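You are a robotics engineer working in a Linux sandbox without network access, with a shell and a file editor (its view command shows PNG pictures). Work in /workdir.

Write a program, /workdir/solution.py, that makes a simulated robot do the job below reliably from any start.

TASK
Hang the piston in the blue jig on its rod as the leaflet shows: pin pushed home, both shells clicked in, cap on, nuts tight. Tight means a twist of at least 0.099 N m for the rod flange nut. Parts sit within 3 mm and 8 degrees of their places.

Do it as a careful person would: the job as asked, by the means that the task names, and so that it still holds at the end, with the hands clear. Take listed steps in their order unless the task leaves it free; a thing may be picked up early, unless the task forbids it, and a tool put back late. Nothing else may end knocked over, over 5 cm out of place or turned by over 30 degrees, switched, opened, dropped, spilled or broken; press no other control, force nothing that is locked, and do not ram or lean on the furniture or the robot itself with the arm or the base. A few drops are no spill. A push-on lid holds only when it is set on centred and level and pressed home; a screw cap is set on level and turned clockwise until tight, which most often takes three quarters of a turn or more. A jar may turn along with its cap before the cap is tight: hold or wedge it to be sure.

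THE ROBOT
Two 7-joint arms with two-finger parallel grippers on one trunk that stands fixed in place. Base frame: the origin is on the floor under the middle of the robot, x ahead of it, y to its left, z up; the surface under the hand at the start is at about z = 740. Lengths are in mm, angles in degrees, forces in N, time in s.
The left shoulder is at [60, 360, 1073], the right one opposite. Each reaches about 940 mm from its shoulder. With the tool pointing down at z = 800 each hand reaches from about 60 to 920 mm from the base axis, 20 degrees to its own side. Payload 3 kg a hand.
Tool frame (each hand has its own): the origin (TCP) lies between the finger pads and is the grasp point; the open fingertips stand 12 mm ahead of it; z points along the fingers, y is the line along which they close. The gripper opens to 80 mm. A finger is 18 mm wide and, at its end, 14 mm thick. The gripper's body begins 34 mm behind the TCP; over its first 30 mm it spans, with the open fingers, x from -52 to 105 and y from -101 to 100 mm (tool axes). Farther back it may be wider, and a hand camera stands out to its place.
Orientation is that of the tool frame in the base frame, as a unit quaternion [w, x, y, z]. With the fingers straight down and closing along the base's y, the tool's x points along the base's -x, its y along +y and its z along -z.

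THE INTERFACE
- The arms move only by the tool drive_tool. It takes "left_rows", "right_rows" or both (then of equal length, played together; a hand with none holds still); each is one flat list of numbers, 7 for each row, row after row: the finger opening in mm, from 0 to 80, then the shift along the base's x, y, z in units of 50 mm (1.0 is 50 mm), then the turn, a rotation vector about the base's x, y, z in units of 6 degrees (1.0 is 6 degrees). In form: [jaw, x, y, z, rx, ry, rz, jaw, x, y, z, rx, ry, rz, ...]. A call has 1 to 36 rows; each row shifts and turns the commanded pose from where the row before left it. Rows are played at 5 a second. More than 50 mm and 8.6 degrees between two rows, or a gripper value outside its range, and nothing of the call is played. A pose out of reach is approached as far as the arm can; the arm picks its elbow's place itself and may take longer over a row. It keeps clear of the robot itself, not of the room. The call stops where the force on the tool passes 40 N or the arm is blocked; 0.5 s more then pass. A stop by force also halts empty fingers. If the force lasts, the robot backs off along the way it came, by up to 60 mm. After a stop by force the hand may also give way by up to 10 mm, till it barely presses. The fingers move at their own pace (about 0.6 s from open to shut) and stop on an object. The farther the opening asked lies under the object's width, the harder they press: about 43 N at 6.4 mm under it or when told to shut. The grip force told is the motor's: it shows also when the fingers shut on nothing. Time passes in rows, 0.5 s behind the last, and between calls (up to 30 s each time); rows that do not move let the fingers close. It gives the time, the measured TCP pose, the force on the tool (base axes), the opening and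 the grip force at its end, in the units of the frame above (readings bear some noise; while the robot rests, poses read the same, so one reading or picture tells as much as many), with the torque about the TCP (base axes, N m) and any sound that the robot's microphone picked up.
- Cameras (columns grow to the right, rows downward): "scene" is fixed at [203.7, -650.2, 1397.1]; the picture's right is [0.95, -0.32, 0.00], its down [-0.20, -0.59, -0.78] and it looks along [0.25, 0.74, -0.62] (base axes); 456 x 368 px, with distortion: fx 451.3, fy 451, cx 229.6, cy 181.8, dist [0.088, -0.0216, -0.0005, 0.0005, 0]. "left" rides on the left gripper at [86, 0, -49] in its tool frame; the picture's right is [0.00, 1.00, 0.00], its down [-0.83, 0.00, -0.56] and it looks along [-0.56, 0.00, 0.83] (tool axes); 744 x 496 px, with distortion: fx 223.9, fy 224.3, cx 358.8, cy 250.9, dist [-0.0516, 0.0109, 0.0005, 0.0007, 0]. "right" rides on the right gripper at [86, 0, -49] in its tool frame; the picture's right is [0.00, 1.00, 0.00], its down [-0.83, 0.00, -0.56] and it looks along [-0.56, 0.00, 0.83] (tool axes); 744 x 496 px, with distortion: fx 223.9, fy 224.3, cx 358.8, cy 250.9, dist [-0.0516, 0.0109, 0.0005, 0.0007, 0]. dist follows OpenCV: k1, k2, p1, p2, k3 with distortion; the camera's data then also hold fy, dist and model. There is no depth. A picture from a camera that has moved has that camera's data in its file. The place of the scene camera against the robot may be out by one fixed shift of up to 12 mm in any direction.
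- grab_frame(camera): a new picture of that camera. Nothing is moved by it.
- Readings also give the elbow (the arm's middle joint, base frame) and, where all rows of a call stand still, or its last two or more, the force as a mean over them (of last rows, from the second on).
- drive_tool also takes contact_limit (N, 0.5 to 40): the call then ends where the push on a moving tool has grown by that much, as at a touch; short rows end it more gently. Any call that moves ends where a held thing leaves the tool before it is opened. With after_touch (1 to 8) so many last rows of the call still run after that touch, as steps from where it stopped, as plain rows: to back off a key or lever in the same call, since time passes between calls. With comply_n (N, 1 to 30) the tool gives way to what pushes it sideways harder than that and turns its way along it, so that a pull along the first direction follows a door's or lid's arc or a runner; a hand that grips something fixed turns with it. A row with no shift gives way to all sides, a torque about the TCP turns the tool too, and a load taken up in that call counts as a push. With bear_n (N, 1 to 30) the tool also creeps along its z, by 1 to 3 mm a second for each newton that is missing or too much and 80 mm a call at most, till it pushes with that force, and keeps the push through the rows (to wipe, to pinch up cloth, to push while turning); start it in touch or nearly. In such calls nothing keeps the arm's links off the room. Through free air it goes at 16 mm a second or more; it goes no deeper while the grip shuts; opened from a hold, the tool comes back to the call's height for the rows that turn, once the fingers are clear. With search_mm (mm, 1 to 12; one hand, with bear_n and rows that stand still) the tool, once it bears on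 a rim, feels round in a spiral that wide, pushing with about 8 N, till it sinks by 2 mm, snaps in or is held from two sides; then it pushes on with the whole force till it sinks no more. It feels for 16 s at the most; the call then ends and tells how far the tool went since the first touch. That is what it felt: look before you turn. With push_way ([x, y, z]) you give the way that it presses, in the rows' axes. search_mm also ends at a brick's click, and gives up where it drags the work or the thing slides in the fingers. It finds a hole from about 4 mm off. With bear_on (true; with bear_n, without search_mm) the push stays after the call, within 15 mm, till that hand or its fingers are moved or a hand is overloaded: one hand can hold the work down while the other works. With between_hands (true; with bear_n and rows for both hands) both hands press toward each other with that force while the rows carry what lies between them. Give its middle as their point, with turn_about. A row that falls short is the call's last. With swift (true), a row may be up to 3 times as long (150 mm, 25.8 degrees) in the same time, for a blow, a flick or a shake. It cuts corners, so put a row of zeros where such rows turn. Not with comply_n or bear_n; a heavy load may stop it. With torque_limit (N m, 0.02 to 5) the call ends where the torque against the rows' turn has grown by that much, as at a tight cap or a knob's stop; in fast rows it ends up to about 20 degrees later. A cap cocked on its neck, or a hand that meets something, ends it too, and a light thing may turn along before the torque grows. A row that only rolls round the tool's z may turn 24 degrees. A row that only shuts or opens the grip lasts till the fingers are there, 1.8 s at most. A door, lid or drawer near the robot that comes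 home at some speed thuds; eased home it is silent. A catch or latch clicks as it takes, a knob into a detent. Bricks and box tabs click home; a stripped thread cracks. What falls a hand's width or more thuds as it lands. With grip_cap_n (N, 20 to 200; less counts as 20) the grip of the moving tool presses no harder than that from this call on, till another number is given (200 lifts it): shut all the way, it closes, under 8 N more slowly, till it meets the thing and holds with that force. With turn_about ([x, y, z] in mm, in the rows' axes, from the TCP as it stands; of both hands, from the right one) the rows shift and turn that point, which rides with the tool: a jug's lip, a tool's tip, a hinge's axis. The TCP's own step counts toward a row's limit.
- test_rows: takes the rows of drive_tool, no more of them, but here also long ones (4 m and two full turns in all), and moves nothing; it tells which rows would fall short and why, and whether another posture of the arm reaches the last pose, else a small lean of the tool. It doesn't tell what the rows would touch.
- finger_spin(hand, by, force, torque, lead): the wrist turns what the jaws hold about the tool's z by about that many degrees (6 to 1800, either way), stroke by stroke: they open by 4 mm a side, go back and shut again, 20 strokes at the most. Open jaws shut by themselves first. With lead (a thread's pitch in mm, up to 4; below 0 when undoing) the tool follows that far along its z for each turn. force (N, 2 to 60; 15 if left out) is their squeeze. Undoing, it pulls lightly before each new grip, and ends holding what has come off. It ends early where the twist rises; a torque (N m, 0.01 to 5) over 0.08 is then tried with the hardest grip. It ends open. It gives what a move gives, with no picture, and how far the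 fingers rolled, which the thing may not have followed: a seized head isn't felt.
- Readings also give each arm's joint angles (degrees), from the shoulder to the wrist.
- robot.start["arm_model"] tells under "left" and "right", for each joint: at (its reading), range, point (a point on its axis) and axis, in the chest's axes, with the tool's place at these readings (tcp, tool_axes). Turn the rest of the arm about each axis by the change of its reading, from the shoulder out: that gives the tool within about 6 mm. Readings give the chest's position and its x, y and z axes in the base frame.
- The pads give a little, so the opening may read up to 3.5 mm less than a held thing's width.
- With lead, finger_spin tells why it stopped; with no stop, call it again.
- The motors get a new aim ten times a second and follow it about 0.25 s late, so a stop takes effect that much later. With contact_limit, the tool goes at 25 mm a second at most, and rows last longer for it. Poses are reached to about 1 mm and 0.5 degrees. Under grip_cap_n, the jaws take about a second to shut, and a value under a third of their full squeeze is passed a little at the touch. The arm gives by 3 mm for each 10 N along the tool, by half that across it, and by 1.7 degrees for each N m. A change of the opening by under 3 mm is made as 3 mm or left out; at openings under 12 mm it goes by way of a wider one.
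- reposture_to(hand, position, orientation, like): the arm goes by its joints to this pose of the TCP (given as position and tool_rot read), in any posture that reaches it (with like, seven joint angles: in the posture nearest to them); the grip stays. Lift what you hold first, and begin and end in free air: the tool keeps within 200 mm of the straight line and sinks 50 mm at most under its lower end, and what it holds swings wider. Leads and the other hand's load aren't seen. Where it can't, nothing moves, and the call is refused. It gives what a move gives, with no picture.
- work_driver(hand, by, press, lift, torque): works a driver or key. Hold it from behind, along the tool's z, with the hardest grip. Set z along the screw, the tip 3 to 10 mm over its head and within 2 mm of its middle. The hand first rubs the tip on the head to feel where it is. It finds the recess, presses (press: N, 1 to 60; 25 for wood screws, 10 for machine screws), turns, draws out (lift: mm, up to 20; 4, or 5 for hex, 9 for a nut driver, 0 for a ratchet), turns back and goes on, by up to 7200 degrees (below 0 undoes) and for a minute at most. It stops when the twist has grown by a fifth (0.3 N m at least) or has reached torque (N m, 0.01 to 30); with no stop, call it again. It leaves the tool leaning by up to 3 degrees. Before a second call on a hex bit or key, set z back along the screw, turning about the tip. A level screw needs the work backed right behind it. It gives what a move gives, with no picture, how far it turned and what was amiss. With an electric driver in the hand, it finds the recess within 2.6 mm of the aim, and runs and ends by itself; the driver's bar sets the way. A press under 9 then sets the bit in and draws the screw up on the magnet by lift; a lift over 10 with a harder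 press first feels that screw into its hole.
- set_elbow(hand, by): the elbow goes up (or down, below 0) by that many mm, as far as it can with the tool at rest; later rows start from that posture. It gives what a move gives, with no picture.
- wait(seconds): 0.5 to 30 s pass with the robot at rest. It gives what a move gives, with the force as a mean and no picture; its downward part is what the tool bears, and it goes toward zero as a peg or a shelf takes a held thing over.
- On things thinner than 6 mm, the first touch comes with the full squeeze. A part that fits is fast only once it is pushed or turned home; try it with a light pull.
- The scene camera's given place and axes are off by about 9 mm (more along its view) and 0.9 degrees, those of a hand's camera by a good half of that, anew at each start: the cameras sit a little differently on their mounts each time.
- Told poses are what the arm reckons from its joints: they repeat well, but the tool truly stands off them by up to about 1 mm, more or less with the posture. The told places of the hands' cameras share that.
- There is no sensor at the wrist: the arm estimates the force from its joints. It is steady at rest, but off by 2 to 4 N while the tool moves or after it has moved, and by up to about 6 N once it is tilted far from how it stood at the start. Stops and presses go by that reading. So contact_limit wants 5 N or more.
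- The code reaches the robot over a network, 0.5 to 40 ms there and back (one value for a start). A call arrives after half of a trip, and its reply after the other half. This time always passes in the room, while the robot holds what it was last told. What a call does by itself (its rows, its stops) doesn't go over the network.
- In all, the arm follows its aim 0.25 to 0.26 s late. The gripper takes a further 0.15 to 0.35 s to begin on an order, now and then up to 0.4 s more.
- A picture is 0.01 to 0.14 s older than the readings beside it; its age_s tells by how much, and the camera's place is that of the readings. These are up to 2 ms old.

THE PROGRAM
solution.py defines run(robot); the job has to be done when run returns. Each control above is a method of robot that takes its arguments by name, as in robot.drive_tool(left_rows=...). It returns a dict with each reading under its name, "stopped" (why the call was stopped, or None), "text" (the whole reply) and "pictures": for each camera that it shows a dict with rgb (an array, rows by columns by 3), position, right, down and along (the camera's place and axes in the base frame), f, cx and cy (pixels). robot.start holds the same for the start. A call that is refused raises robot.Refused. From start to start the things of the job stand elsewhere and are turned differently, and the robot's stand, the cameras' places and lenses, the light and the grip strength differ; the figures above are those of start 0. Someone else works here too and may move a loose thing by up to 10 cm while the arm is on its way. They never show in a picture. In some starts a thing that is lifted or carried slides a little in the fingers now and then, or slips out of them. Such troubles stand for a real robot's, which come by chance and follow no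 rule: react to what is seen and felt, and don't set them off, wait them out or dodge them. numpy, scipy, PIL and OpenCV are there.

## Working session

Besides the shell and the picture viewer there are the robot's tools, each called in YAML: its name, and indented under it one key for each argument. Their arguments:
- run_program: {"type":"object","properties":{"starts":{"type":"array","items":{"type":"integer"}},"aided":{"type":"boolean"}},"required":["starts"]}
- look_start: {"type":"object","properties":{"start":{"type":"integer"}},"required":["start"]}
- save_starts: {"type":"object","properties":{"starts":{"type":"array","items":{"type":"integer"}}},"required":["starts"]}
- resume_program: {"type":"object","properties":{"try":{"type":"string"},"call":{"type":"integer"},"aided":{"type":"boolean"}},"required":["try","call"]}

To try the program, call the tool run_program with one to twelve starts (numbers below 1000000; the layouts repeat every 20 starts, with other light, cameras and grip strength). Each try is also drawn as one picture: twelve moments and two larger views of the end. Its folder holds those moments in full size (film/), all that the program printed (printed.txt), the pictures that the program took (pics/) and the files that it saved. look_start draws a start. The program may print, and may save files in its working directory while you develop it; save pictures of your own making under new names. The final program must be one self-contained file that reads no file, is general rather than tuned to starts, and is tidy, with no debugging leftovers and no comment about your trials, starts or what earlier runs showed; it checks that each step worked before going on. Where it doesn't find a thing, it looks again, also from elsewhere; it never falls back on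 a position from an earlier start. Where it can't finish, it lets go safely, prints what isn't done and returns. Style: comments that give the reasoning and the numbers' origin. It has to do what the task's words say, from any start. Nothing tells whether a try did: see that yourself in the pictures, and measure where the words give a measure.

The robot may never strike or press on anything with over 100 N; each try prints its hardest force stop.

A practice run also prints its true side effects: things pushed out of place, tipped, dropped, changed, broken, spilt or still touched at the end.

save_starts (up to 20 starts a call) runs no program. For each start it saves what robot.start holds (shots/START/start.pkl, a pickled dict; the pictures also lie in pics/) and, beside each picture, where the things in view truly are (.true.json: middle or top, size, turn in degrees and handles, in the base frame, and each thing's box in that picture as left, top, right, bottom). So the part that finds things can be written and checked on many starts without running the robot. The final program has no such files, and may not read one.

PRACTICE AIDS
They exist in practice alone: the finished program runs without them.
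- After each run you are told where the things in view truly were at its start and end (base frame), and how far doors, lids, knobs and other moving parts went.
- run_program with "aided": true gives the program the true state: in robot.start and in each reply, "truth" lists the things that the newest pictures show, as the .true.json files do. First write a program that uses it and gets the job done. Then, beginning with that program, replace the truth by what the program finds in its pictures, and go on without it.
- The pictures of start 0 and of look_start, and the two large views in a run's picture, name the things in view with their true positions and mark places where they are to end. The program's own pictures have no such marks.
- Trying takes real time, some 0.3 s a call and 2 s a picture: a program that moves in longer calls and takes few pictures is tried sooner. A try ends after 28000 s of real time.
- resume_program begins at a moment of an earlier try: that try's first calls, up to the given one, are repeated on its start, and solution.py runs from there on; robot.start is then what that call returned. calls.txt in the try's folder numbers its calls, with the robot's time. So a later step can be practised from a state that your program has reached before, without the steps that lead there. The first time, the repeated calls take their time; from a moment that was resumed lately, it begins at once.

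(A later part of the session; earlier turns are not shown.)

```bash
cd /workdir; grep -nE "locate|PRINT|PICK|===" runs/042_start74/log.txt | cut -c1-200 | head -60; ls runs/042_start74 | head -50; ls runs/042_start74 | wc -l
```

```text
1:=== look_over
43: locate rod half (260, 360): [500.4, 200.2, 751.0] up [-1.0, -0.0, -0.0] score 0.62  TRUE-est [0.6, -0.2, -0.0] tilt 90 yaw -154.0 (cpu 10s)
44: locate cap half (260, 360): [585.3, 95.9, 754.0] up [0.0, 0.0, -1.0] score 0.62  TRUE-est [-0.3, -0.9, -0.0] tilt 0 yaw 100.0 (cpu 15s)
45: locate pin half (260, 360): [434.6, -148.5, 757.0] up [-0.0, -0.0, 1.0] score 0.42  TRUE-est [-1.6, -1.5, 0.0] tilt 90 yaw -81.0 (cpu 42s)
46: locate copper shell half (260, 360): [352.9, -25.8, 749.0] up [-1.0, 0.0, -0.0] score 0.71  TRUE-est [-0.9, -0.2, -0.0] tilt 90 yaw 176.0 (cpu 12s)
47: locate silver shell half (260, 360): [595.0, -17.6, 749.0] up [-1.0, -0.0, -0.0] score 0.56  TRUE-est [0.0, -0.4, -0.0] tilt 90 yaw -6.0 (cpu 10s)
48: locate first nut half (260, 360): [500.5, -72.2, 746.0] up [-0.0, 0.0, 1.0] score 0.51  TRUE-est [-0.5, -0.8, 0.0] tilt 0 yaw -171.0 (cpu 32s)
49: locate second nut half (260, 360): [569.0, -123.6, 746.0] up [-0.0, -0.0, 1.0] score 0.43  TRUE-est [-1.0, -0.4, 0.0] tilt 0 yaw -69.0 (cpu 20s)
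50:=== make_room
62:  locate first nut half (25, 25): [500.2, -72.7, 746.0] up [-0.0, -0.0, 1.0] score 0.50  TRUE-est [-0.2, -0.3, 0.0] tilt 0 yaw -171.0 
80:  locate first nut half (25, 25): [500.4, -72.6, 746.0] up [-0.0, -0.0, 1.0] score 0.51  TRUE-est [-0.4, -0.4, 0.0] tilt 0 yaw -171.0 
111: locate first nut half (150, 150): NONE TRUE-est [12.1, -28.4, -4.0] tilt 0 yaw -69.0 (cpu 5s)
148: locate first nut half (260, 360): NONE TRUE-est [40.5, -36.6, 7.0] tilt 90 yaw -119.0 (cpu 18s)
160: locate first nut half (60, 60): [523.4, -86.3, 746.4] up [0.0, 1.0, 0.0] score 0.35  TRUE-est [-2.4, 0.3, 0.6] tilt 90 yaw -119.0 (cpu 4s)
182: locate first nut half (60, 60): [345.0, 138.0, 746.0] up [0.0, 0.0, 1.0] score 0.35  TRUE-est [176.0, -224.0, 1.0] tilt 90 yaw -119.0 (cpu 5s)
195: locate first nut half (60, 60): NONE TRUE-est [120.4, -203.5, 1.0] tilt 90 yaw -119.0 (cpu 5s)
196:=== fit_rod
204:  locate rod half (25, 25): [499.9, 200.0, 751.0] up [-1.0, 0.0, 0.0] score 0.66  TRUE-est [1.1, -0.0, 0.0] tilt 90 yaw -154.0 (cpu 4s)
205: PICK rod left grip 2 open 41 cost 12.3 [495.7, 198.5, 755.8] tilt 18 yaw -161
235:=== fit_pin
248:  locate pin half (25, 25): [434.3, -148.5, 757.0] up [-0.0, 0.0, 1.0] score 0.43  TRUE-est [-1.3, -1.5, 0.0] tilt 90 yaw -81.0 (cpu 6s)
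249: PICK pin left grip 0 open 42 cost 14.9 [404.7, -153.3, 765.0] tilt 27 yaw 9
294:=== fit_copper
310:  locate copper shell half (25, 25): [351.8, -25.5, 749.0] up [-1.0, 0.0, -0.0] score 0.71  TRUE-est [0.2, -0.5, -0.0] tilt 90 yaw 176.0 (cpu 2s)
311: PICK copper shell left grip 9 open 58 cost 33.6 [359.8, -28.6, 759.0] tilt 0 yaw 159
321:PRINT Setback: the copper shell slipped out of the fingers
322:=== fit_copper
358: locate copper shell half (150, 150): [347.6, -22.5, 749.0] up [-1.0, 0.0, -0.0] score 0.70  TRUE-est [-0.6, -0.5, -0.0] tilt 90 yaw -82.0 (cpu 2s)
370:  locate copper shell half (25, 25): [346.8, -22.8, 749.0] up [-1.0, 0.0, -0.0] score 0.73  TRUE-est [0.2, -0.2, -0.0] tilt 90 yaw -82.0 (cpu 3s)
371: PICK copper shell left grip 15 open 58 cost 25.1 [348.2, -13.3, 761.0] tilt 25 yaw -98
401:  locate copper shell half (25, 25): [328.7, -4.3, 751.0] up [0.0, 0.2, 0.98] score 0.72  TRUE-est [0.3, -0.7, -0.0] tilt 11 yaw 79.0 
402: PICK copper shell left grip 1 open 31 cost 12.9 [346.0, -7.5, 772.3] tilt 11 yaw 170
447:=== fit_silver
456:  locate silver shell half (25, 25): [595.3, -17.8, 749.0] up [-1.0, -0.0, -0.0] score 0.60  TRUE-est [-0.3, -0.2, 0.0] tilt 90 yaw -6.0 (cpu 2s)
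457: PICK silver shell left grip 50 open 55 cost 44.2 [595.8, -47.1, 758.1] tilt 30 yaw 22
462:PRINT Setback: the silver shell slipped out of the fingers
463:=== fit_silver
475: locate silver shell half (150, 150): [579.7, -38.0, 749.0] up [-1.0, -0.0, -0.0] score 0.65  TRUE-est [0.3, 0.0, -0.0] tilt 90 yaw 29.0 (cpu 2s)
488:  locate silver shell half (25, 25): [579.4, -38.0, 749.0] up [-1.0, -0.0, -0.0] score 0.55  TRUE-est [0.6, 0.0, -0.0] tilt 90 yaw 29.0 
508:  locate silver shell half (25, 25): [579.8, -37.8, 749.0] up [-1.0, 0.0, 0.0] score 0.65  TRUE-est [0.2, -0.2, 0.0] tilt 90 yaw 29.0 (cpu 2s)
524: locate silver shell half (150, 150): [601.3, -46.2, 751.0] up [-0.0, 0.19, 0.98] score 0.63  TRUE-est [-0.3, -0.8, -0.0] tilt 11 yaw -36.0 (cpu 3s)
538:  locate silver shell half (25, 25): [601.9, -45.4, 751.0] up [0.0, 0.2, 0.98] score 0.65  TRUE-est [-0.9, -1.6, -0.0] tilt 11 yaw -36.0 
539: PICK silver shell right grip 17 open 63 cost 29.2 [600.1, -47.9, 766.3] tilt 11 yaw 129
564:  locate silver shell half (25, 25): [611.7, -229.5, 751.0] up [-0.0, 0.2, 0.98] score 0.60  TRUE-est [-0.7, -0.5, -0.0] tilt 11 yaw -66.0 
565: PICK silver shell right grip 0 open 31 cost 14.1 [634.0, -219.6, 763.9] tilt 11 yaw 24
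573:PRINT Setback: the silver shell slipped out of the fingers
574:=== fit_silver
590: locate silver shell half (150, 150): [632.7, -235.8, 751.1] up [-0.0, 0.21, 0.98] score 0.55  TRUE-est [-0.7, -1.2, -0.1] tilt 11 yaw -21.0 (cpu 2s)
602:  locate silver shell half (25, 25): [633.0, -236.5, 751.0] up [0.0, 0.18, 0.98] score 0.68  TRUE-est [-1.0, -0.5, 0.0] tilt 11 yaw -21.0 
603: PICK silver shell right grip 2 open 31 cost 13.2 [639.0, -221.0, 771.7] tilt 21 yaw 69
657:=== fit_cap
667:  locate cap half (25, 25): [587.2, 96.8, 754.0] up [-0.0, 0.0, -1.0] score 0.55  TRUE-est [-0.2, 0.2, -0.0] tilt 0 yaw 100.0 (cpu 2s)
668: PICK cap left grip 37 open 36 cost 30.4 [617.6, 102.3, 760.8] tilt 12 yaw 10
693:  locate cap half (25, 25): [529.9, 211.7, 754.0] up [0.0, -0.0, -1.0] score 0.59  TRUE-est [0.1, -0.7, -0.0] tilt 0 yaw 60.0 (cpu 4s)
694: PICK cap left grip 0 open 36 cost 19.9 [555.9, 196.7, 761.0] tilt 0 yaw 150
715:PRINT Setback: the cap slipped out of the fingers
717:=== fit_cap
730: locate cap half (150, 150): [474.4, 164.2, 751.0] up [-1.0, 0.0, 0.0] score 0.63  TRUE-est [-0.4, -0.2, -0.0] tilt 90 yaw -96.0 (cpu 4s)
738:  locate cap half (25, 25): [473.8, 164.2, 751.0] up [-1.0, -0.0, 0.0] score 0.69  TRUE-est [0.2, -0.2, -0.0] tilt 90 yaw -96.0 (cpu 2s)
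739: PICK cap left grip 45 open 42 cost 20.3 [512.0, 172.8, 756.7] tilt 45 yaw 13
calls.txt
film
film.png
log.txt
pics
printed.txt
s013_loc_cap.pkl
s013_loc_copper_shell.pkl
s013_loc_first_nut.pkl
s013_loc_pin.pkl
s013_loc_rod.pkl
s013_loc_second_nut.pkl
s013_loc_silver_shell.pkl
s016_loc_first_nut.pkl
s018_loc_first_nut.pkl
s021_loc_first_nut.pkl
s031_loc_first_nut.pkl
s034_loc_first_nut.pkl
s037_loc_first_nut.pkl
s040_loc_first_nut.pkl
s042_loc_rod.pkl
s044_refit_piston.pkl
s044_refit_rod.pkl
s044_refit_rod_held.pkl
s045_refit_rod.pkl
s047_loc_pin.pkl
s049_refit_pin_held.pkl
s049_refit_piston.pkl
s049_refit_rod.pkl
s051_refit_piston.pkl
s051_refit_rod.pkl
s054_loc_copper_shell.pkl
s057_loc_copper_shell.pkl
s059_loc_copper_shell.pkl
s060_refit_copper_shell_held.pkl
s063_loc_copper_shell.pkl
s065_refit_copper_shell_held.pkl
s065_refit_rod.pkl
s067_refit_rod.pkl
s069_loc_silver_shell.pkl
s072_loc_silver_shell.pkl
s075_loc_silver_shell.pkl
s078_loc_silver_shell.pkl
s081_loc_silver_shell.pkl
s083_loc_silver_shell.pkl
s084_refit_silver_shell_held.pkl
s086_loc_silver_shell.pkl
s089_loc_silver_shell.pkl
s091_loc_silver_shell.pkl
s093_refit_cap.pkl
763
```

```bash
cd /workdir; cat src/h_hands.py
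```

```text
# ---------------------------------------------------------------------------------------------
# Both arms among the things: getting about, looking, picking up and putting down
# ---------------------------------------------------------------------------------------------

UP = np.array([0, 0, STAND_OFF])
MARGIN = 18.0       # room kept on long moves, whose exact way is the robot's own choice
CEILING = 1220.0    # at this height the hand is over everything, with whatever it holds

# The jaws may come at a hemmed-in part askew (degrees) and off centre (mm): as they close, they
# push it straight and into their middle.
SQUARE_ON = [(0, 0)]
ANY_WAY = list(product((0, -15, 15, -30, 30), (0, -14, 14, -28, 28)))

Option = namedtuple("Option", "cost arm index tool opened posture")
# What is still to pay from each way of lying; and, for each arm, from each grip by fitting the
# part or by putting it down. `ready` tells of a pose on the bench whether that is the goal.
Route = namedtuple("Route", "to_go finals after ready")


def with_camera_at(point, yaw, tilt):
    """The tool pose that puts the camera there, looking `tilt` more steeply than 56 degrees."""
    return pose(point) @ rz(yaw) @ ry(tilt) @ DOWN @ shift(-86, 0, 49)


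def raised(T, z):
    return shift(0, 0, max(z - T[2, 3], 0)) @ T


class Hands:
    def __init__(self, robot, scene):
        readings, self.sounds = dict(robot.start), []
        self.arms = [Arm(robot, side, readings, self.sounds) for side in ("left", "right")]
        self.scene = scene
        self.chosen, self.failed = None, []     # options that led to a setback are shunned

    # ----- choosing among tool poses -----

    def either(self, costs=0):
        """The same costs for both arms."""
        return dict.fromkeys(self.arms, costs)

    def postures(self, chain, room, tools, way):
        """For each pose, a posture with room for the wrist, also backing off, and its strain."""
        easiest, reached = chain.reach(tools)
        postures, strain = easiest.copy(), np.full(len(tools), np.inf)
        # Another angle of the last joint swings the wrist round the tool, out of something's way.
        for swing in (0, 25, -25, 50, -50):
            i = np.flatnonzero(np.isfinite(reached) & np.isinf(strain))
            if len(i):
                back = tools[i] @ shift(0, 0, -STAND_OFF)
                q, free = chain.inverse(tools[i], easiest[i] + swing * np.eye(7)[6],
                                        15 * bool(swing), ease=False, joints=6)
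                behind, backs = chain.inverse(back, q, 8, ease=False)
                above, rises = chain.inverse(pose(UP) @ back, behind, 8, ease=False)
                leaves = chain.inverse(pose(way * (1, 1, 0) + UP) @ tools[i], q, 8, ease=False)[1]
                free &= backs & rises & leaves & (chain.strain(q)[0] < UTMOST)
                for posture in (q, behind, above):
                    free &= room.for_balls(*chain.balls(posture)) > 10
                cost = (2 * chain.strain(q)[0] + chain.strain(above)[0]) / 3 + abs(swing) / 20
                postures[i], strain[i] = q, np.where(free, cost, np.inf)
        return postures, strain

    def efforts(self, arms, room, tools, shut, opened, way=UP):
        """For each arm, how hard it is to work at each pose (inf: impossible), and the postures.

        The hand needs room there, back along its z, along `way`, and up from the ends of both.
        """
        shut, opened = (np.broadcast_to(x, len(tools)) for x in (shut, opened))
        clear = np.where(hand_height(tools, opened) - room.floor >= TIGHTEST, FAR, 0)
        back = tools @ shift(0, 0, -STAND_OFF)
        tests = [(tools, STAND_OFF), (pose(way / 2) @ tools, 0)] + [
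            (shift(0, 0, h) @ end, 0) for end in (pose(way) @ tools, back)
            for h in (0, 30, 60, 100, 150)]
        for poses, swept in tests:
            i = np.flatnonzero(clear >= TIGHTEST)
            clear[i] = np.minimum(clear[i], room.for_hand(poses[i], shut[i], opened[i], swept))
        result = {}
        for arm in arms:
            cost, postures = np.full(len(tools), np.inf), np.zeros((len(tools), 7))
            # Far over on the other side an arm would meet the parked one.
            i = np.flatnonzero((clear >= TIGHTEST) & (arm.sign * tools[:, 1, 3] > -230))
            if len(i):
                postures[i], strain = self.postures(arm.chain, room, tools[i], way)
                cost[i] = strain + 5 * np.exp(-clear[i] / 5)
            for failure in self.failed:
                if failure.arm is arm:
                    cost += [3 * (np.max(gap(T, failure.tool)) < 10) for T in tools]
            result[arm] = cost, postures
        return result

    def easiest(self, room, tools, costs, shut, opened, way=UP):
        """The cheapest option, or None. `costs` has each pose's own cost for each arm."""
        shut, opened = (np.broadcast_to(x, len(tools)) for x in (shut, opened))
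        costs = {arm: np.broadcast_to(cost, len(tools)) + 0.4 * arm.parked
                 for arm, cost in costs.items()}
        untried, best = np.min(list(costs.values()), 0), None
        untried[hand_height(tools, opened) - room.floor < TIGHTEST] = np.inf
        while untried.min() + 1 < (best.cost if best else np.inf):
            i = np.flatnonzero(untried < untried.min() + 2)
            untried[i] = np.inf
            for arm, (effort, postures) in self.efforts(costs, room, tools[i], shut[i], opened[i],
                                                        way).items():
                total = effort + costs[arm][i]
                k = total.argmin()
                if total[k] < (best.cost if best else np.inf):
                    best = Option(total[k], arm, i[k], tools[i[k]], opened[i[k]], postures[k])
        return best

    def choose(self, purpose, *arguments):
        self.chosen = self.easiest(*arguments)
        if self.chosen is None:
            raise Setback(f"there is no room to {purpose}")
        return self.chosen

    # ----- getting about -----

    def rings(self, start, end):
        """Ways round the jig between two points, each by three more."""
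        centre, line = self.scene.beside_jig(0, 0), np.linspace(start, end, 11)
        out, back = unit((line[[2, 8]] - centre) * (1, 1, 0))
        return [np.c_[(centre + radius * np.array([out, side * unit(out + back), back]))[:, :2],
                      line[::5, 2]] for radius in (120, 160, 200, 240) for side in (1, -1)]

    def hop(self, arm, goal, posture):
        """Go straight if the goal is near, else up, across by the joints, and down again."""
        room, start, chain = self.scene.room(), arm.aim, arm.chain
        levels = np.arange(min(start[2, 3], goal[2, 3], CEILING - 1), CEILING, 25)
        ups, overs = (np.array([raised(T, z) for z in levels]) for T in (start, goal))
        q_ups, up = chain.inverse(ups, np.tile(arm.joints, (len(levels), 1)), 25, ease=False)
        q_overs, over = chain.inverse(overs, np.tile(posture, (len(levels), 1)), 25, ease=False)
        ends = arm.clearance(room, np.array([start, goal]))
        wrist = room.for_balls(*chain.balls(np.linspace(arm.joints, q_overs[0], 6)))
        if (np.abs(q_overs[0] - arm.joints).max() < 35 and wrist.min() > min(8, wrist[0] - 1)
                and arm.clearance(room, between(start, goal)) > min(8, ends - 1)):
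            arm.glide(goal)
            return True

        def hazard(way):
            k, vias = way
            corners = np.vstack([ups[k, :3, 3], *vias, overs[k, :3, 3]])
            points = np.vstack(np.linspace(corners[:-1], corners[1:], 5))
            return self.scene.risk(points) + (norm(np.diff(corners, axis=0)).sum()
                                              + 50 * k + 50 * len(vias)) / 15000

        ways = [(k, []) for k in np.flatnonzero(up & over)]
        if arm.part:    # is kept low where the bench ends, and rather taken round the jig than over
            ways += [(k, ring) for k, _ in ways[:8]
                     for ring in self.rings(ups[k, :3, 3], overs[k, :3, 3])]
            ways.sort(key=hazard)
        for k, vias in ways:
            knots = np.linspace(q_ups[k], q_overs[k], len(vias))
            if len(vias):
                tools = chain.forward(knots)[0]
                tools[:, :3, 3] = vias
                if arm.clearance(room, np.array([ups[k], *tools, overs[k]])) < MARGIN:
                    continue
                knots, there = chain.inverse(tools, knots, 25, ease=False)
                if not there.all():
                    continue
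            knots = [q_ups[k], *knots, q_overs[k]]
            stops = np.array(knots[:1] + [q for a, b in zip(knots, knots[1:])
                                          for q in chain.course(a, b)[1:]])
            q = np.vstack([spaced(a, b, 4) for a, b in zip(stops, stops[1:])])
            if (room.for_balls(*chain.balls(q)).min() > 10
                    and arm.clearance(room, chain.forward(q)[0]) > MARGIN):
                if ups[k][2, 3] > start[2, 3]:
                    arm.glide(ups[k])
                    if np.abs(arm.joints - q_ups[k]).max() > 15:    # it picked another elbow
                        return self.hop(arm, goal, posture)
                tools = [*chain.forward(stops)[0][1:-1], overs[k]]
                if not all(arm.swing(tool, q) for tool, q in zip(tools, stops[1:])):
                    # With its elbow swung far out the robot finds few ways by the joints.
                    arm.call("set_elbow", hand=arm.side, by=100)
                    return False
                if overs[k][2, 3] > goal[2, 3]:
                    arm.glide(goal)
                return True
        return False

    def travel(self, arm, goal, posture=None):
        """Bring the arm to a free pose; the other one makes way."""
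        for other in self.arms:
            if other is not arm:
                self.park(other)
        self.move(arm, goal, posture)
        arm.parked = False

    def doorstep(self, arm, T, posture):
        """A pose and posture beside T from which the arm can rise over everything, or None."""
        room, chain = self.scene.room(), arm.chain
        steps = np.array([shift(x, y, z) @ T for r in (70, 140) for z in (0, 40)
                          for x, y in circle(r, n=8)])
        tops = np.array([raised(step, room.floor + OVER_ALL) for step in steps])
        q, there = chain.inverse(steps, np.tile(posture, (len(steps), 1)), 25, ease=False)
        q_tops, rises = chain.inverse(tops, q, 25, ease=False)
        least = min(8, arm.clearance(room, T[None]) - 1)
        for k in np.argsort(chain.strain(q)[0] + chain.strain(q_tops)[0]):
            tools = np.vstack([between(T, steps[k]), between(steps[k], tops[k], 25)])
            if (there[k] and rises[k] and arm.clearance(room, tools) > least
                    and room.for_balls(*chain.balls(np.linspace(posture, q[k], 6))).min() > 8):
                return steps[k], q[k]
        return None

    def move(self, arm, goal, posture=None):
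        """Hop there; else by way of a pose in the open, with a step aside at either end."""
        arm.parked = False
        if posture is None:
            posture = arm.chain.reach(goal[None])[0][0]
        if self.hop(arm, goal, posture):
            return
        neutral = shift(420, arm.sign * 200, 1080) @ DOWN
        in_the_open = neutral, arm.chain.reach(neutral[None])[0][0]
        if not self.hop(arm, *in_the_open) and (out := self.doorstep(arm, arm.aim, arm.joints)):
            arm.glide(out[0])
            self.hop(arm, *in_the_open)
        if not self.hop(arm, goal, posture):
            door = self.doorstep(arm, goal, posture)
            if not (door and self.hop(arm, *door)):
                raise Setback(f"there is no clear way for the {arm.side} arm")
            arm.glide(goal)

    def spread(self, arm, opening):
        """Set the jaws of an empty hand; from higher up, if they would meet something here."""
        room, (shut, opened) = self.scene.room(), sorted((arm.width, opening))
        for _ in range(3):
            tool = arm.aim[None]
            if room.for_hand(tool, shut, opened)[0] < min(arm.clearance(room, tool) - 0.5, 8):
                arm.glide(pose(UP / 2) @ arm.aim)
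        arm.set_jaw(opening)

    def park(self, arm):
        if not arm.parked:
            self.move(arm, shift(300, arm.sign * 660, 990) @ DOWN)
            arm.parked = True

    # ----- looking -----

    def inspect(self, arm, near, posture, point):
        """Come to the pose by way of two that see the point from beside and from straight above.

        Returns the pictures from these poses, as far as there is room for them.
        """
        room, stops = self.scene.room(), []
        camera = near @ inv(arm.tool_in_camera)
        sides = [pose(point) @ rz(a) @ pose(-point) for a in (40, -40, 25, -25)]
        overs = [pose((point - camera[:3, 3]) * (share, share, 0)) for share in (1, 0.7)]
        slanted = angle(camera[:3, 3] - point, UP) > 25 and angle(camera[:3, 2], -UP) < 42
        for moves in [sides] + [overs] * (slanted and not arm.part):
            tools = np.array([shift(0, 0, h) @ move @ near for h in (10, 35, 70) for move in moves])
            q, there = arm.chain.inverse(tools, np.tile(posture, (len(tools), 1)), 25, ease=False)
            there &= room.for_balls(*arm.chain.balls(q)) > 10
            # With joints near their ends, or an elbow nearly straight, the arm would fall short.
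            there &= (arm.chain.strain(q)[0] < UTMOST) & (q[:, 3] > 40)
            stops += islice((stop for stop in zip(tools[there], q[there]) if arm.clearance(
                room, between(pose(4 * UP) @ stop[0], stop[0], 25)) > 10), 1)
        views = []
        for stop in (*stops, (near, posture)):
            self.travel(arm, *stop)
            views.append(arm.look())
        return views

    def survey(self):
        """Pictures of the whole work place, five with each hand, from over the tallest things."""
        views = []
        for arm, dy in zip(self.arms, (0, -60)):    # more of the parts lie to the right
            self.spread(arm, 80)
            for x, y, z, yaw, tilt in ((-110, 50, 280, 0, 20), (-110, 200, 280, 0, 20),
                                       (20, 210, 280, -60, 20), (20, 70, 290, -110, 25),
                                       (-20, 110, 280, -30, 0)):
                point = self.scene.beside_jig(x, arm.sign * y + dy, z)
                tool = with_camera_at(point, arm.sign * yaw, tilt)
                # A far pose is drawn in till the arm can rise from it with its elbow still bent.
                tools = np.array([shift(-back, 0, 0) @ tool for back in range(0, 300, 20)])
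                postures, strain = arm.chain.reach(pose(2 * UP) @ tools)
                self.travel(arm, tools[np.argmax(np.isfinite(strain) & (postures[:, 3] > 45))])
                views.append(arm.look())
        return views

    def look_around(self, point):
< truncated lines 282-309 >
...part.body = self.look_around(point), guess
                if merit := scene.locate(part, views, point, (half, half)):
                    finds[merit] = part.body
                part.body = None

        if part.lost_over_seat:
            look(np.r_[part.last[:2], part.seat.at(0)[2, 3]], 150)
        if part.last is not None:
            look(np.r_[part.last[:2], scene.floor + 10], 150)
        if max(finds) < SURE:
            scene.take_stock(self.survey())
            part.body, points = None, []
            for body in part.hunches:
                point = apply(body.T, part.solid.middle)
                if len(points) < 3 and all(norm(point - other) > 50 for other in points):
                    points.append(point)
                    look(point, 60, body)
        part.body = finds[max(finds)]
        if part.lost_over_seat and part.seat.hides:
            part.body = part.seat.landings(part)[0]
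        if part.body is None:
            scene.decoys.clear()
            raise Setback(f"the {part.name} was not found")

    def confirm(self, part, views):
        """Find the part again in near pictures; someone may have moved it by up to 100 mm."""
        body, locate = part.body, partial(self.scene.locate, part, views, part.middle)
        if not locate((25, 25)) and locate((130, 130)) < SURE:
            part.body = body
            self.scene.disbelieve(part)
            raise Setback(f"the {part.name} is no longer where it was seen")

    def check_grip(self, arm, views):
        """Fit the held part anew, and tell whether it is seen to hang in a way that the pads allow.

        Only a clearly better fit shows that it slid between them.
        """
        body, screens = arm.part.body, self.scene.bodies(arm.part.body)
        loose = Body(body.solid, body.T, SLID, pivot=body.pivot, held=True)
        slides = [(x, 0, z, 0, 0, 0) for r in (3.5, 7) for x, z in arc(r, 0, 135, 4)]
        swings = [(0, 0, 0, 0, a, 0) for a in (10, 20)]
        slid = refit(loose, views, screens, slides + swings, rounds=3)
        stayed = refit(body, views, screens)
        if slid.score > max(stayed.score + (0.15 if slid.score > SURE else 0.25), DOUBTFUL):
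            arm.part.body = slid
        elif stayed.score > DOUBTFUL:
            arm.part.body = stayed
        return max(slid.score, stayed.score) > 0.8 * DOUBTFUL     # the fingers hide much of it

    # ----- picking up and putting down -----

    def best_grip(self, part, T, route, ways=SQUARE_ON, stay=None, room=None):
        """The cheapest way to take the part from the pose T; better still near the pose `stay`."""
        kind, room = part.kind, room or self.scene.room(part.body)
        itself = Room(-np.inf, [Body(part.solid, T)])
        skin = apply(T, part.solid.skin[::3])
        onward = {arm: np.minimum(route.finals[arm], route.after) for arm in self.arms}
        usable = np.isfinite(np.min(list(onward.values()), 0)) & kind.off_bench(
            shift(0, 0, -room.floor) @ T, kind.slack)
        choices = []
        for k, (askew, off) in product(np.flatnonzero(usable), ways):
            square = T @ kind.grips[k]
            tool = pose(square[:3, 3], rz(askew) @ square) @ shift(0, off, 0)
            opened = kind.width[k] + kind.slack[k] + 2 * abs(off) + abs(askew) / 3
            extra = 0
            if askew or off:
                pushed = apply(tool @ inv(square), skin)
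                # A shell's thin end would be pushed aside, or stay askew between the pads.
                if (kind is SHELL_KIND and kind.final[k] or opened > 80
                        or itself.for_hand(tool[None], opened, opened, STAND_OFF)[0] < 3
                        or room.tree.query(pushed, distance_upper_bound=3)[0].min() < 3):
                    continue
                extra = 3 + (abs(askew) + abs(off)) / 8
            choices.append((k, tool, opened, MOVE + kind.cost[k] + extra))
        if not choices:
            return None
        index, tools, opened, cost = map(np.array, zip(*choices))
        costs = {arm: cost + onward[arm][index] for arm in self.arms}
        if stay:
            costs[stay.arm] -= [1.5 * (np.max(gap(tool, stay.tool)) < 14) for tool in tools]
        option = self.easiest(room, tools, costs, kind.width[index], opened)
        return option and option._replace(index=index[option.index])

    def approach(self, part, route):
        """Stand off the part, ready to grip it, if there is room; near pictures may change that."""
        if self.best_grip(part, part.body.T, route, ANY_WAY) is None:
            self.confirm(part, self.look_around(part.middle))
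        before = None
        for _ in range(4):
            option = self.chosen = self.best_grip(part, part.body.T, route, ANY_WAY, before)
            if option is None:
                return None
            self.spread(option.arm, option.opened)
            if before and before.arm is option.arm and np.max(gap(option.tool, before.tool)) < 15:
                return option
            before, stand_off = option, option.tool @ shift(0, 0, -STAND_OFF)
            self.confirm(part, self.inspect(option.arm, stand_off, option.posture, part.middle))
        self.scene.disbelieve(part)
        raise Setback(f"the pictures of the {part.name} disagree")

    def drag(self, part, route):
        """Draw a part that cannot be gripped along the bench, under one open fingertip."""
        T, room = part.body.T, self.scene.room(part.body)
        skin = apply(T, part.solid.skin)
        # The finger has to bear over what the part stands on, or that would only rock.
        plan = (skin @ part.body.frame)[:, :2]
        foot = plan[skin[:, 2] < skin[:, 2].min() + 1]
        top = skin[((plan > foot.min(0) - 2) & (plan < foot.max(0) + 2)).all(1)]
        top, points = top[top[:, 2] > top[:, 2].max() - 1], []
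        while len(top):
            patch = norm(top - top[0]) < 16
            points.append(top[patch].mean(0))
            top = top[~patch]
        # A leaning finger bears with the lower edge of its tip, whose middle is 47 mm off the TCP.
        tools = np.array([pose(point) @ rz(yaw) @ ry(180 + lean)
                          @ shift(7 * np.sign(lean), side, -12.2 - 0.03 * abs(lean))
                          for point in points for yaw in range(0, 360, 20)
                          for lean in (0, -18, 18, 35) for side in (-47, 47)])
        costs = np.repeat(norm(np.array(points) - part.middle) / 20, len(tools) // len(points))
        least = min(room.tree.query(skin)[0].min(), 3) - 0.5

        def hardship(way):
            then, end = self.best_grip(part, pose(way) @ T, route), part.middle + way
            if then:
                return then.cost + norm(way) / 30
            return 300 + 200 * sum(norm(end - p) < 40 for p in part.hemmed_in) - room.tree.query(
                end + UP)[0]

        ways = [way for length in (60, 110) for way in np.c_[circle(length, n=16), np.zeros(16)]
                if self.scene.to_edge(part.middle + way) > 42
                and room.tree.query(skin + spaced(0 * way, way, 6)[:, None])[0].min() > least]
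        for way in sorted(ways, key=hardship):
            option = self.easiest(room, tools, self.either(costs), 80, 80, way)
            if option:
                break
        else:
            raise Setback(f"there is no room to take the {part.name}")
        self.chosen, arm, before = option, option.arm, part.middle
        part.hemmed_in.append(before)
        self.spread(arm, 80)
        stand_off = option.tool @ shift(0, 0, -STAND_OFF)
        self.confirm(part, self.inspect(arm, stand_off, option.posture, before))
        if norm(part.middle - before) < 6:
            goal = pose(part.middle - before) @ option.tool
            arm.way_out = stand_off
            # The arm gives by 3 mm for 10 N, so it is sent well under the part's top.
            if arm.creep(shift(0, 0, 3) @ goal) or arm.creep(shift(0, 0, -9) @ goal, step=1):
                part.lose(pose(way))
                arm.way_out = pose(way + UP) @ goal
                arm.line(pose(way) @ arm.aim, 5, bear_n=5, push_way=[0, 0, -1])
            arm.withdraw()

    def pick(self, part, option):
        arm, width = option.arm, part.kind.width[option.index]
        arm.way_out = option.tool @ shift(0, 0, -STAND_OFF)
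        arm.glide(arm.way_out)
        arm.creep(option.tool)
        part.body.score = 0.0       # should this grip fail, the part has to be found afresh
        if gap(arm.tool, option.tool)[0] > 3:
            raise Setback(f"the fingers met something on their way to the {part.name}")
        arm.set_jaw(0)
        # The pads give, so the opening may read up to 3.5 mm less than the part's width.
        if not max(width - 4, 0.4) < arm.width < width + 2.5:
            arm.set_jaw(option.opened)
            raise Setback(f"the fingers missed the {part.name}")
        # The closing pads have centred and squared the part; the rest of the miss stays.
        grip = part.kind.grips[option.index]
        miss = inv(arm.tool) @ part.body.T @ grip
        held = shift(miss[0, 3], 0, miss[2, 3]) @ ry(turn_of(miss)[1]) @ inv(grip)
        # How high and how level it lay is known better than where it lay along the pads.
        level = ry(np.degrees(np.arctan2(arm.tool[2, 0], arm.tool[2, 2])))
        prior = HELD if part.body.prior[2] < 1 else SLID
        part.body = Body(part.solid, held, prior, level, grip[:3, 3], held=True)
        arm.part, arm.grip, arm.held_width = part, grip, arm.width
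        arm.way_out = pose(UP) @ arm.aim
        arm.withdraw()

    def spots(self, part, near):
        """Free places on the bench, the roomy and near ones first."""
        grid = np.array([self.scene.beside_jig(x, y) for x in range(-170, 111, 20)
                         for y in range(-290, 216, 20)])
        points = self.scene.room().points
        free = cKDTree(points[:, :2]).query(grid[:, :2])[0]
        free -= part.solid.radius
        cost = norm((grid - near)[:, :2]) / 150 + 4 * np.exp(-free / 35)
        cost[free < 15] = np.inf
        while np.isfinite(cost.min()):
            spot = grid[cost.argmin()]
            cost[norm(grid - spot) < 55] = np.inf
            yield spot

    def peril(self, arm, room, goal, posture):
        """About the risk of carrying the held part there, as low as the turning hand allows."""
        tools = arm.chain.forward(np.linspace(arm.joints, posture, 9))[0]
        tools[:, :3, 3] = np.linspace(arm.aim[:3, 3], goal[:3, 3], 9)
        for _ in range(5):
            if arm.clearance(room, tools) > MARGIN:
                break
            tools[:, 2, 3] += 40
        return self.scene.risk(tools[:, :3, 3])

    def plan_drop(self, arm, route):
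        """Where and how to let the held part go, so that it can be taken well from there."""
        part, room, best = arm.part, self.scene.room(), None
        opened = arm.width + LET_GO
        ways = [(route.to_go[k] + cost, T @ twin, rest, height)
                for k, rest in enumerate(part.kind.rests) for T, height, cost in rest.drops
                for twin in part.kind.twins]
        over_bench = hand_height(np.array([way[1] for way in ways]) @ inv(part.body.T), opened)
        # A part that has slid in the fingers may have to be let go a little over the bench.
        lifts = np.maximum(TIGHTEST + 0.1 - over_bench, 0)
        costs = np.array([way[0] for way in ways]) + 4 * np.maximum(lifts - 2, 0)
        for way in np.argsort(costs)[:4]:
            _, T, rest, height = ways[way]
            for count, spot in enumerate(islice(self.spots(part, arm.tool[:3, 3]), 10)):
                if best and best[0] < costs[way] + 4 + 0.7 * count:
                    break
                places = np.array([pose(spot) @ rz(yaw) for yaw in range(0, 360, 20)])
                poses = places @ shift(0, 0, lifts[way]) @ T
                tools = poses @ inv(part.body.T)
                effort, postures = self.efforts([arm], room, tools, arm.width, opened)[arm]
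                for k in np.flatnonzero(np.isfinite(effort)):
                    effort[k] += 25 * self.peril(arm, room, pose(UP) @ tools[k], postures[k])
                for k in np.argsort(effort)[:min(5, np.isfinite(effort).sum())]:
                    lies = places[k] @ rest.T
                    then = None if route.ready(lies) else self.best_grip(part, lies, route)
                    total = effort[k] + 0.3 * count + costs[way] - ways[way][0] + (
                        0 if route.ready(lies) else then.cost if then else 100)
                    if not best or total < best[0]:
                        option = Option(total, arm, k, tools[k], opened, postures[k])
                        best = total, option, poses[k], part.lying(lies, rest.prior), height
        if not best:
            raise Setback(f"there is no room to put the {part.name} down")
        return best[1:]

    def put_down(self, arm):
        part = arm.part
        self.chosen, drop, lying, height = self.plan_drop(arm, part.route)
        self.travel(arm, pose(UP) @ self.chosen.tool, self.chosen.posture)
        self.check_grip(arm, [arm.look()])
        goal = drop @ inv(part.body.T)
        arm.way_out = pose(UP) @ goal
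        arm.glide(pose(UP * 0.6) @ goal)
        # A part that is to stand on the bench is taken 4 mm on, slowly, till it is felt to.
        if not arm.creep(shift(0, 0, 0 if height else 4) @ goal) and not height:
            arm.creep(shift(0, 0, -4) @ goal, step=1)
        self.let_go(arm, lying)

    def let_go(self, arm, body):
        arm.part.body, arm.part = body, None
        arm.set_jaw(arm.width + LET_GO)
        arm.way_out = arm.aim @ shift(0, 0, -STAND_OFF)
        arm.withdraw()

    def fetch(self, part, route, done):
        """Shift and turn the part till `done` says so, or an arm holds it by a grip to fit it."""
        part.route = route
        for _ in range(8):
            if part.body is None:
                self.find(part)
            if done():
                return None
            option = self.approach(part, route)
            if done():
                return None
            if option is None:
                self.drag(part, route)
                continue
            self.pick(part, option)
            if route.finals[option.arm][option.index] < route.after[option.index]:
                return option.arm
            self.put_down(option.arm)
        raise Setback(f"the {part.name} would not lie as it should")

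    def lay_out(self, part, to_go, after, ready):
        """Shift and turn the part till `ready` holds of its pose on the bench."""
        never = self.either(np.full(len(after), np.inf))
        self.fetch(part, Route(to_go, never, after, ready), lambda: ready(part.body.T))

    def recover(self):
        """Get the hands free and empty, should a setback have left them otherwise."""
        for arm in self.arms:
            arm.withdraw()
            if arm.part:
                self.put_down(arm)
```

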